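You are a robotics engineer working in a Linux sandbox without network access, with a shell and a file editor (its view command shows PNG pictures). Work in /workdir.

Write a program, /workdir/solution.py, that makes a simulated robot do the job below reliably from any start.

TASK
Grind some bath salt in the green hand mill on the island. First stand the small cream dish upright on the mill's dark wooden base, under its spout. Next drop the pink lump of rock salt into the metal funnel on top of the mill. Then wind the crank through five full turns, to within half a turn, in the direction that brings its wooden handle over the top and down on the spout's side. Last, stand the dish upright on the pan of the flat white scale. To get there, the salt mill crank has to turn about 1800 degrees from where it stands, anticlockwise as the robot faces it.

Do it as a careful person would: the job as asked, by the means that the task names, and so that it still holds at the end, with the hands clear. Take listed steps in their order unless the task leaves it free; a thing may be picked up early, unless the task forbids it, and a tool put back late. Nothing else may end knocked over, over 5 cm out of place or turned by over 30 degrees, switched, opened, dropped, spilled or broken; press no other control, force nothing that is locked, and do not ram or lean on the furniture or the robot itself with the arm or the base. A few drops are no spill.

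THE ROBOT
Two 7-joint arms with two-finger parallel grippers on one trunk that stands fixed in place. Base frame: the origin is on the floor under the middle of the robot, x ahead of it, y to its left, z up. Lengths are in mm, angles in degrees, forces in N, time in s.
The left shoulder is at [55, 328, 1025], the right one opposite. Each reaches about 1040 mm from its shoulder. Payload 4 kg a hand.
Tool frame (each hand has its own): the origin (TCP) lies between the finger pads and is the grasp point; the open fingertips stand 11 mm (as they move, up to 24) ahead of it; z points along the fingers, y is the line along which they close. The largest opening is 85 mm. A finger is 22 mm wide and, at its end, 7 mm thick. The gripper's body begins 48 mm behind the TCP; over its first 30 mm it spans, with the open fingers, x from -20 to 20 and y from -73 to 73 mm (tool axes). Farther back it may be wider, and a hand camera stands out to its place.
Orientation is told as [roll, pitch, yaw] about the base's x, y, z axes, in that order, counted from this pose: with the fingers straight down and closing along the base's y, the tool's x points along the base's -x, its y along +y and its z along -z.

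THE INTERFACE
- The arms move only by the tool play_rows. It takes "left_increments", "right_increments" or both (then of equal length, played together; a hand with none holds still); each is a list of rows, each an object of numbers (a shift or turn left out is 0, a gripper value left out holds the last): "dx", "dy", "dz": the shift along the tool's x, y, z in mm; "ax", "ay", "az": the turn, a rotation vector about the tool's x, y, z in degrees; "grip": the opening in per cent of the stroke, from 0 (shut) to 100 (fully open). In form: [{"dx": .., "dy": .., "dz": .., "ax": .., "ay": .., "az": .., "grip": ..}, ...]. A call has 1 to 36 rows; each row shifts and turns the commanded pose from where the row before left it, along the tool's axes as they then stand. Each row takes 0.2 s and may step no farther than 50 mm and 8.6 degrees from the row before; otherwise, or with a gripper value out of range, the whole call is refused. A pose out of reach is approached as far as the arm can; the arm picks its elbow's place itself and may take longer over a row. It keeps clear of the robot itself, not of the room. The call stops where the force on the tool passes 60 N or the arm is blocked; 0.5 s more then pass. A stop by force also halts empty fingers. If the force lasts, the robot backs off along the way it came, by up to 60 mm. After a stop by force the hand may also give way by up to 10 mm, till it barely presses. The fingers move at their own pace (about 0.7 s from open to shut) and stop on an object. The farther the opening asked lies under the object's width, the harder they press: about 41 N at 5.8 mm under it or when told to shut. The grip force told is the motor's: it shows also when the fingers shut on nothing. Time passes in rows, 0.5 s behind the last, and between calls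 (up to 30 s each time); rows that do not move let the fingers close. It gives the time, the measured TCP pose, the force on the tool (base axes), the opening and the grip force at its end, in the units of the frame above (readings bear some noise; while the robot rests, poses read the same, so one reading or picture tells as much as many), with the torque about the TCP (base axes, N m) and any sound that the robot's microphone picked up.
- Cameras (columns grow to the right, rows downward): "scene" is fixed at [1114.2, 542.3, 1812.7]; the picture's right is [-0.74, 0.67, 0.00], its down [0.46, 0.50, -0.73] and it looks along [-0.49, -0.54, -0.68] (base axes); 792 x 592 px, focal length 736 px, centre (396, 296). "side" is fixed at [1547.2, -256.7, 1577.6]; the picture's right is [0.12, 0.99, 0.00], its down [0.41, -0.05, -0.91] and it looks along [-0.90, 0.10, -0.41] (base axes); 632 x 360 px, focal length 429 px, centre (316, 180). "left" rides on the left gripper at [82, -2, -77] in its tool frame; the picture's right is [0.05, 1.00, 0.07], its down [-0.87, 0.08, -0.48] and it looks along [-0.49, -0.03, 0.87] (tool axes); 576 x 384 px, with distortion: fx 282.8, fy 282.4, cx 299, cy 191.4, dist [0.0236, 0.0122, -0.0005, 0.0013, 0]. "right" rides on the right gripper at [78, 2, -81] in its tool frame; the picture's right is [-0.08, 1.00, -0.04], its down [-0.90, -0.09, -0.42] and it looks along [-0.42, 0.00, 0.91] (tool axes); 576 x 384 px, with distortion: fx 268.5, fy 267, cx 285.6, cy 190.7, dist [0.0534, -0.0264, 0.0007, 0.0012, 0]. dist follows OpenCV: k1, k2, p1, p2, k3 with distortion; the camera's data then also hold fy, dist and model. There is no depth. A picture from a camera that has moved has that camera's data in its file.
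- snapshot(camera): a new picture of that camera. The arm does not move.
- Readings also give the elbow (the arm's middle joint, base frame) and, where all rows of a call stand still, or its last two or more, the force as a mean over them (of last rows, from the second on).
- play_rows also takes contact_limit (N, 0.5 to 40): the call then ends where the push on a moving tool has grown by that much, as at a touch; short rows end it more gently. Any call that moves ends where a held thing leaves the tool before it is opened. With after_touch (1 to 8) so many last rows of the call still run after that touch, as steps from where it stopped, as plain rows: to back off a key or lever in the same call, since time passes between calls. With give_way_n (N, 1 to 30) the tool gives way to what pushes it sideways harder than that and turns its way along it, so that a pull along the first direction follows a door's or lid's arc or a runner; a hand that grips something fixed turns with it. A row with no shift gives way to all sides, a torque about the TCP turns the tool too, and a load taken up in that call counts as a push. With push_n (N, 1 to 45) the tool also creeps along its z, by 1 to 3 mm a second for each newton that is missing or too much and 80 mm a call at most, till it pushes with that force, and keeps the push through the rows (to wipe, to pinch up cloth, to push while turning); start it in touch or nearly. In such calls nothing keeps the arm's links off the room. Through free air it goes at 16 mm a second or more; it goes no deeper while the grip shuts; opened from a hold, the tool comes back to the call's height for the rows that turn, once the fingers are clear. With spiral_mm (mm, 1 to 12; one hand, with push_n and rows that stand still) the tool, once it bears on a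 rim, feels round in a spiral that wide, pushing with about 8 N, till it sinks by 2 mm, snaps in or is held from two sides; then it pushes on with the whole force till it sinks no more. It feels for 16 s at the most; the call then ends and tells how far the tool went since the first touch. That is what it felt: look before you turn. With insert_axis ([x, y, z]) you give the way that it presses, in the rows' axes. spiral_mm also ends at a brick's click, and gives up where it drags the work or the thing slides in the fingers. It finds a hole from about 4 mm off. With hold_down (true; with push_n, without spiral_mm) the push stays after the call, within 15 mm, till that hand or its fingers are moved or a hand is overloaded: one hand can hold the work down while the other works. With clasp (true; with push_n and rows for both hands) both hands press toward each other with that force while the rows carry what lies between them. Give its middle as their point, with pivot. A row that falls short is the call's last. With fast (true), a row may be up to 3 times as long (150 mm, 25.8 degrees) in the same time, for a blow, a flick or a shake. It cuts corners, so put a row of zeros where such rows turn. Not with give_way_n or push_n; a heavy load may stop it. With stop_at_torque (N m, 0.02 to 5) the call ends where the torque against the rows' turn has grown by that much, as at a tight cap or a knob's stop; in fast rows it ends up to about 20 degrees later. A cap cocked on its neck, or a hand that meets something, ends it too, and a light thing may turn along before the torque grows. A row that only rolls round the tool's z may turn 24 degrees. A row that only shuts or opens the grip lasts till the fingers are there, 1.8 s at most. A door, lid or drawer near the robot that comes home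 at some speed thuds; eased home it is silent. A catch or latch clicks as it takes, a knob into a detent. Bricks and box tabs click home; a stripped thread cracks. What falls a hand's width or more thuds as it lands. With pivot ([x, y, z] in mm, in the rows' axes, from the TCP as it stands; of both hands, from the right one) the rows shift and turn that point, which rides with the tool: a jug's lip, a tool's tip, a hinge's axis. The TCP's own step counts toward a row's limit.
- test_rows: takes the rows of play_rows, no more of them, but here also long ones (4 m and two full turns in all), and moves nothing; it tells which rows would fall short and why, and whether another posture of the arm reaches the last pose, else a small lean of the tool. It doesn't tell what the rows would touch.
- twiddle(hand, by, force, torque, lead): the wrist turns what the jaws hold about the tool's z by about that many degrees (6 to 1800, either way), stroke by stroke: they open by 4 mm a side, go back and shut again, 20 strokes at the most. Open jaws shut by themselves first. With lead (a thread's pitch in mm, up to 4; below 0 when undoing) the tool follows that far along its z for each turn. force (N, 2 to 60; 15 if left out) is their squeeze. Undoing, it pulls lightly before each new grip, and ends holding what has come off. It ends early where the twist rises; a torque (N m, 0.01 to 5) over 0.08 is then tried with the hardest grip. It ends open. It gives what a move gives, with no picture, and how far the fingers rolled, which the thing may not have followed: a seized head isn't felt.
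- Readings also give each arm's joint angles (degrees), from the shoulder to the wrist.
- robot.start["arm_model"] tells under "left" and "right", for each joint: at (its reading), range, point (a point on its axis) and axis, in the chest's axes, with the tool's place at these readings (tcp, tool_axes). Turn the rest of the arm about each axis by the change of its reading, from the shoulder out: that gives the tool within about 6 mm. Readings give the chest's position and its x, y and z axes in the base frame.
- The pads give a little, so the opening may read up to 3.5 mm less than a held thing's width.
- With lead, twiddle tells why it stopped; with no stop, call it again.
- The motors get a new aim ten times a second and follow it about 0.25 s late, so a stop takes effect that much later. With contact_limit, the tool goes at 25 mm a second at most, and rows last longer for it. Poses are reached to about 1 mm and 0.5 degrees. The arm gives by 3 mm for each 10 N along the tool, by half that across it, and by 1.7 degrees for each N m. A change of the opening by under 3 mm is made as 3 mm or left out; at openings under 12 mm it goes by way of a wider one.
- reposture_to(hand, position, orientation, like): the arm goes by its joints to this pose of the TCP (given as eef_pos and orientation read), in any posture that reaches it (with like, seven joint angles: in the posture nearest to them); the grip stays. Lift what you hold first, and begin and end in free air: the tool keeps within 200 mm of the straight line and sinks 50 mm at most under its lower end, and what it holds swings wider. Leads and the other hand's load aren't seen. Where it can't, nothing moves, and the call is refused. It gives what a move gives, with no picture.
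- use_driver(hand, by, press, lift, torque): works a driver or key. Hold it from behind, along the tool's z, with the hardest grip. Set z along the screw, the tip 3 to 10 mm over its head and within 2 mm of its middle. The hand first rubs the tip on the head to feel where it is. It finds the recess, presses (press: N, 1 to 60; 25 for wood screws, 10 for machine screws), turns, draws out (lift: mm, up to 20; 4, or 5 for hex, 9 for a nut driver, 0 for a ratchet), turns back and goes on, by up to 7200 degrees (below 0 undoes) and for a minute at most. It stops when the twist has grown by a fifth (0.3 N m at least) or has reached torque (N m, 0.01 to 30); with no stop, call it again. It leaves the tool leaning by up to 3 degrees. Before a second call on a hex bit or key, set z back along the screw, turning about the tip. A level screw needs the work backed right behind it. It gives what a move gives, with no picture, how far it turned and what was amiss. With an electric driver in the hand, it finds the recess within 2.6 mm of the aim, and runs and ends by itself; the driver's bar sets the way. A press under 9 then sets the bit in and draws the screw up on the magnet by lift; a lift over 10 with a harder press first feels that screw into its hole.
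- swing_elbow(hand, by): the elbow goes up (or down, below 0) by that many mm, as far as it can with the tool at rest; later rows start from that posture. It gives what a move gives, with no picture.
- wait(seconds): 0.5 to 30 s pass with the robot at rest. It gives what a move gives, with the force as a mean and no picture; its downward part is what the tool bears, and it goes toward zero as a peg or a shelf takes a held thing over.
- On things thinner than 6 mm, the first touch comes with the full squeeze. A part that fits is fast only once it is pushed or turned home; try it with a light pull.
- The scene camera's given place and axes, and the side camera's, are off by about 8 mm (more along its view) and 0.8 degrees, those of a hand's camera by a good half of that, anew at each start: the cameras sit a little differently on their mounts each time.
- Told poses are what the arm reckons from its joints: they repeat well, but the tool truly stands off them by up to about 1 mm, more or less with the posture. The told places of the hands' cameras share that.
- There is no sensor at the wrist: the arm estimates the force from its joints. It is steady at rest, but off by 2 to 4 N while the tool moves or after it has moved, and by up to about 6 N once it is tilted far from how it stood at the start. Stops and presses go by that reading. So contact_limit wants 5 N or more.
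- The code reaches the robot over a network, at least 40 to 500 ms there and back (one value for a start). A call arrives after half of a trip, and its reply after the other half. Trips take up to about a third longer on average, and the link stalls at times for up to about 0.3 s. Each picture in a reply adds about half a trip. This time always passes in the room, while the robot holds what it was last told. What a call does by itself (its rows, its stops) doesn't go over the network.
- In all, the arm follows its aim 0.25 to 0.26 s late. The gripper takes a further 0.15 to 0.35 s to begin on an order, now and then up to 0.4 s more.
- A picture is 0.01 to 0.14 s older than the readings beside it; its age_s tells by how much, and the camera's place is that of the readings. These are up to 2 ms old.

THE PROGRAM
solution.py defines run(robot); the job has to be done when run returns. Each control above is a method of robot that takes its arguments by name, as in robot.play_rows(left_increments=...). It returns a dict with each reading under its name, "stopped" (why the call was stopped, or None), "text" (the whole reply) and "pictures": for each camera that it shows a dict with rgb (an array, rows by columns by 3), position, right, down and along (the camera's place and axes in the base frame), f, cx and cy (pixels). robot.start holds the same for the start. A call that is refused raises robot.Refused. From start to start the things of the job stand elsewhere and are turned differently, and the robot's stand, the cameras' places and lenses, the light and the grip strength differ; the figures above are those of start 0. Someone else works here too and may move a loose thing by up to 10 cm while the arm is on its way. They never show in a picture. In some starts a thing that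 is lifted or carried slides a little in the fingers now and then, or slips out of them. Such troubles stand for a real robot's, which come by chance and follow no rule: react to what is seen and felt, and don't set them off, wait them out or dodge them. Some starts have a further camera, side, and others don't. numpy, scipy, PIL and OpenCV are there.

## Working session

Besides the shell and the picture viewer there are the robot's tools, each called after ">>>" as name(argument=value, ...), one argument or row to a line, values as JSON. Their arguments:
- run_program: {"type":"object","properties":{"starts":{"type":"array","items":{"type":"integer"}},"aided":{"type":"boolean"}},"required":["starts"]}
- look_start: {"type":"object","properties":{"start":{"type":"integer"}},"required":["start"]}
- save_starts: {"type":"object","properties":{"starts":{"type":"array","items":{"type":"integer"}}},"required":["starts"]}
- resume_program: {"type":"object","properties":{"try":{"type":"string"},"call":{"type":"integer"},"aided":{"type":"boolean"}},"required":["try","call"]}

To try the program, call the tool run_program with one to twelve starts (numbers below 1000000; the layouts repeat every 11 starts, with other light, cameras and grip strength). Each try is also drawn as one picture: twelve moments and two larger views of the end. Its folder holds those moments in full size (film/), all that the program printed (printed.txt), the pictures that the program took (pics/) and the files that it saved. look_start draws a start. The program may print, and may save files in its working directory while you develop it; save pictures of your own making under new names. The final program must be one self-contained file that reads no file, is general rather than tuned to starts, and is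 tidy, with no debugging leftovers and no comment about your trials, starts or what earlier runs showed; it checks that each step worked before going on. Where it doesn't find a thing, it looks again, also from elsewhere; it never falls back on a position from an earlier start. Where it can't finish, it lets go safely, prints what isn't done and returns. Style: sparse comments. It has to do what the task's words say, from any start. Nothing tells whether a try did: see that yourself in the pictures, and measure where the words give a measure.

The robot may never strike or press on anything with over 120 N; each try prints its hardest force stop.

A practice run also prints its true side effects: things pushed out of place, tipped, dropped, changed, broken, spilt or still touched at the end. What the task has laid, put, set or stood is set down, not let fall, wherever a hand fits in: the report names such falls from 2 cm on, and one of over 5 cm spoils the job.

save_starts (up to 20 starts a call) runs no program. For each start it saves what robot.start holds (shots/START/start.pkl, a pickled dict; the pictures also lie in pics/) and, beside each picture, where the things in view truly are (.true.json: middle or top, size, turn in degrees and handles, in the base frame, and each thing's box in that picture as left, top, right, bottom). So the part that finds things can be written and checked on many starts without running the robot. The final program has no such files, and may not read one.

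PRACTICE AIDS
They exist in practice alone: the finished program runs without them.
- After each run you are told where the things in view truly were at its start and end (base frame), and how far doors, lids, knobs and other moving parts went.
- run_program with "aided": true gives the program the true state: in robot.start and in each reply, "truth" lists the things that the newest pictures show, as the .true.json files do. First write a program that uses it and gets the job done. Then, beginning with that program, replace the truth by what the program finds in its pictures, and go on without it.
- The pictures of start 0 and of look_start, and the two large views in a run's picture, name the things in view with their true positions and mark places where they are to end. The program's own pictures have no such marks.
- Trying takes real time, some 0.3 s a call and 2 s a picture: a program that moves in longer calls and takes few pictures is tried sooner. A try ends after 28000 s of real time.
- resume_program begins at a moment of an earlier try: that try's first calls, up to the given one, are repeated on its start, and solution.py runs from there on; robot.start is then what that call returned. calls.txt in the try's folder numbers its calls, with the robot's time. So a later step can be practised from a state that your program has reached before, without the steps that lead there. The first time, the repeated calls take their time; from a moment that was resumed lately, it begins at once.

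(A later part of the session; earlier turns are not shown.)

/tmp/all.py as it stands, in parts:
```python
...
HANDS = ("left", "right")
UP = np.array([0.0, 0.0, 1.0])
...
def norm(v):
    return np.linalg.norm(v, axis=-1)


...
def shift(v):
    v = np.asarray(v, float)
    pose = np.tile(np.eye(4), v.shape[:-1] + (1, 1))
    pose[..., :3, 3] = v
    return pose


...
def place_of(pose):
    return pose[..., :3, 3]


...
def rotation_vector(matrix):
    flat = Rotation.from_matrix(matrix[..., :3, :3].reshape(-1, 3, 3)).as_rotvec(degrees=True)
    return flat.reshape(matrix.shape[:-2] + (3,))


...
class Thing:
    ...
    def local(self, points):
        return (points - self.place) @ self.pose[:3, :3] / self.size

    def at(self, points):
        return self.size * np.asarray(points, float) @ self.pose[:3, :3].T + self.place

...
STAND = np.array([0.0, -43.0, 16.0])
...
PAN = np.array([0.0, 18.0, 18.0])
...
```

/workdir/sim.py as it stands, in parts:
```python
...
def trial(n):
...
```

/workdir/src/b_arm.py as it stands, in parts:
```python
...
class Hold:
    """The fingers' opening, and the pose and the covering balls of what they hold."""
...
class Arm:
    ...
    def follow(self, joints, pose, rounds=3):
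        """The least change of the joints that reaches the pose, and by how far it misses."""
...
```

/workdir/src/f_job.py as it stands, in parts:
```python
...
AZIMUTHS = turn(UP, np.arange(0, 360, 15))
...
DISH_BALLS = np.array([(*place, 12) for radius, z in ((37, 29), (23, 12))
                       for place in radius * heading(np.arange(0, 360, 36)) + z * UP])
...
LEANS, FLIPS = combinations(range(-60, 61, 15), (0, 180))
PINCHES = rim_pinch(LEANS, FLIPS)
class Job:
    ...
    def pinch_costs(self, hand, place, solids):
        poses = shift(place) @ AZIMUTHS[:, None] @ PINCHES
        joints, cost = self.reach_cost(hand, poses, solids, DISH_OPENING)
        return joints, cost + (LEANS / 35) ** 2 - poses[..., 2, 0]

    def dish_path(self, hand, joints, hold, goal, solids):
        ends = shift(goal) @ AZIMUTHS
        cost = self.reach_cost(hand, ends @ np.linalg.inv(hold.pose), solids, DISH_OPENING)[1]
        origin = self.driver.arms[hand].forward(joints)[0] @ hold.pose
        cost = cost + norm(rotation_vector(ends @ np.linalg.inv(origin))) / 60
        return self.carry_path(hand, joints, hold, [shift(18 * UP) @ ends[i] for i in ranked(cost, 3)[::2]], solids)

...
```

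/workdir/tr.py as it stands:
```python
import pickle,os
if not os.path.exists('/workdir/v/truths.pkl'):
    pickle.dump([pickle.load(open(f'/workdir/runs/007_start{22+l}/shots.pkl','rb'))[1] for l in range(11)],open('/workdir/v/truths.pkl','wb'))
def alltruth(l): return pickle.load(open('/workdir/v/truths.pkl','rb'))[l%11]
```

```bash
cd /workdir; export OMP_NUM_THREADS=1 OPENBLAS_NUM_THREADS=1; cat > t35.py <<'E'
"""which pinches keep the dish over the worktop: t35.py LAYOUT"""
import sys
args=sys.argv[1:]; sys.argv=sys.argv[:1]
exec(open('sim.py').read())
class Stop(BaseException): pass
def probe(self,again):
    sc=self.scene
    for name,place,goal in (('in',sc.dish.place,sc.mill.at(STAND)),('out',sc.mill.at(STAND),sc.scale.at(PAN))):
        solids=sc.solids(sc.dish); swing=norm(rotation_vector(AZIMUTHS[:,None]@np.linalg.inv(AZIMUTHS))); res=[]
        for hand in HANDS:
            joints,here=self.pinch_costs(hand,place,solids)
            cost=here+(self.pinch_costs(hand,goal,solids)[1]+swing[...,None]/60).min(1)
            for k in range(len(PINCHES)):
                a=cost[:,k].argmin()
                if not np.isfinite(cost[a,k]): continue
                pinch=AZIMUTHS[a]@PINCHES[k]; hold=Hold(6,np.linalg.inv(pinch),DISH_BALLS)
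                q=self.driver.arms[hand].follow(joints[a,k],shift(place+22*UP)@pinch)[0]
                p=self.dish_path(hand,q,hold,goal,solids)
                if p is None: continue
                l=sc.worktop.local(place_of(p@hold.pose)); w=norm(np.diff(l,axis=0)); inl=(l[:,:2]-sc.worktop.parts[0].ends[0,:2]).min(1)
                res.append((cost[a,k],'%s%+d/%d c%.1f in%d edge%d h%d'%(hand[0],LEANS[k],FLIPS[k]>0,cost[a,k],inl.min(),w[inl[1:]<25].sum(),l[:,2].max())))
        print(args[0],name,'; '.join(r for _,r in sorted(res)[:12]),file=sys.stderr)
    raise Stop
S.Job.dish_under_spout=probe
try: trial(int(args[0]))
except Stop: pass
E
printf "0\n3\n6\n" | xargs -P2 -n1 python3 t35.py
```

```text
3 in r-30/1 c8.6 in-31 edge231 h43; r-45/1 c9.5 in-18 edge175 h43; r-30/0 c10.5 in6 edge90 h50; r+30/1 c10.6 in32 edge0 h40; r+15/1 c10.7 in20 edge118 h46; r+45/0 c11.8 in16 edge57 h56; r-60/1 c12.1 in20 edge25 h42; r-45/0 c12.1 in41 edge0 h43; r+45/1 c12.3 in35 edge0 h45; r-15/1 c12.4 in-66 edge299 h49; r+60/0 c13.2 in46 edge0 h46; r-15/0 c13.4 in-22 edge184 h42
0 in l+30/0 c7.1 in-26 edge279 h40; l-30/1 c7.2 in-62 edge418 h156; l-45/1 c8.3 in-33 edge371 h144; l+45/0 c8.4 in0 edge192 h39; l+15/0 c8.4 in-25 edge307 h46; l-15/1 c8.7 in-117 edge489 h43; l+30/1 c8.9 in0 edge165 h56; l+15/1 c9.2 in-54 edge297 h43; l-15/0 c10.1 in-383 edge1000 h110; r-45/1 c10.1 in-19 edge188 h40; l-60/1 c11.0 in-19 edge213 h50; l+45/1 c11.0 in26 edge0 h46
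3 out r-30/1 c9.1 in-2 edge172 h182; r-45/1 c9.1 in1 edge129 h159; r-30/0 c11.0 in-151 edge690 h88; r+30/1 c11.1 in38 edge0 h125; r+15/1 c11.8 in19 edge187 h134; r-60/1 c11.8 in-14 edge182 h205; r+45/0 c12.0 in20 edge27 h140; r-45/0 c12.2 in48 edge0 h103; r+60/0 c12.3 in39 edge0 h196; r+45/1 c12.5 in43 edge0 h118; r-15/1 c12.6 in-33 edge238 h154; r+15/0 c14.3 in-8 edge166 h116
0 out r-45/1 c10.7 in-35 edge231 h121; r-60/1 c11.9 in-21 edge101 h200; r-30/1 c13.0 in-69 edge321 h113; r-45/0 c13.7 in33 edge0 h66; r+45/1 c14.7 in17 edge9 h147; r+60/0 c15.3 in20 edge8 h157
6 in l-45/1 c8.7 in-44 edge258 h57; l-30/1 c9.0 in-68 edge322 h47; l+45/0 c9.5 in-25 edge180 h51; l+30/0 c9.8 in-28 edge205 h55; l-60/1 c11.1 in-17 edge221 h54; l+30/1 c11.2 in-16 edge168 h49; l-30/0 c11.2 in-134 edge477 h34; l+60/0 c11.4 in-4 edge181 h78; l-45/0 c11.8 in0 edge177 h48; r-60/1 c11.9 in-5 edge151 h41; r-45/1 c12.6 in-27 edge234 h45; l+45/1 c12.6 in0 edge172 h56
6 out r-60/1 c13.3 in-34 edge203 h110; r-45/1 c14.2 in-59 edge306 h82; r+60/0 c24.3 in-32 edge183 h118
```

```bash
cd /workdir; md5sum solution.py; python3 -c "import solution; print(callable(solution.run))"; grep -c -i -E "dbg|pickle|truth" solution.py; python3 - <<'E'
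import glob,cv2,numpy as np
t=[]
for d in sorted(glob.glob('/workdir/runs/02[13]_start*')):
    f=sorted(glob.glob(d+'/pics/*.png'))[-1]; im=cv2.resize(cv2.imread(f),(210,140),interpolation=cv2.INTER_AREA)
    cv2.putText(im,d.split('start')[1],(3,14),0,.5,(0,0,255),2); t.append(im)
cv2.imwrite('/workdir/v/a.png',np.vstack([np.hstack(t[i:i+6]) for i in range(0,24,6)]))
E
```

```text
3cc03017fc662366ead00ceef21b42a2  solution.py
True
0
```

View /workdir/v/a.png

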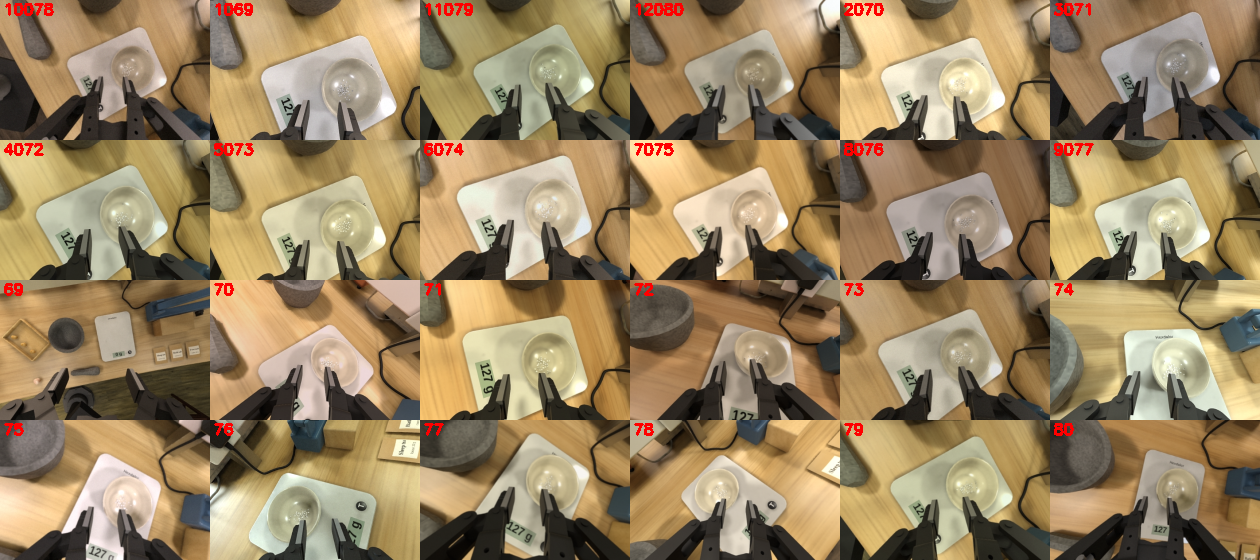

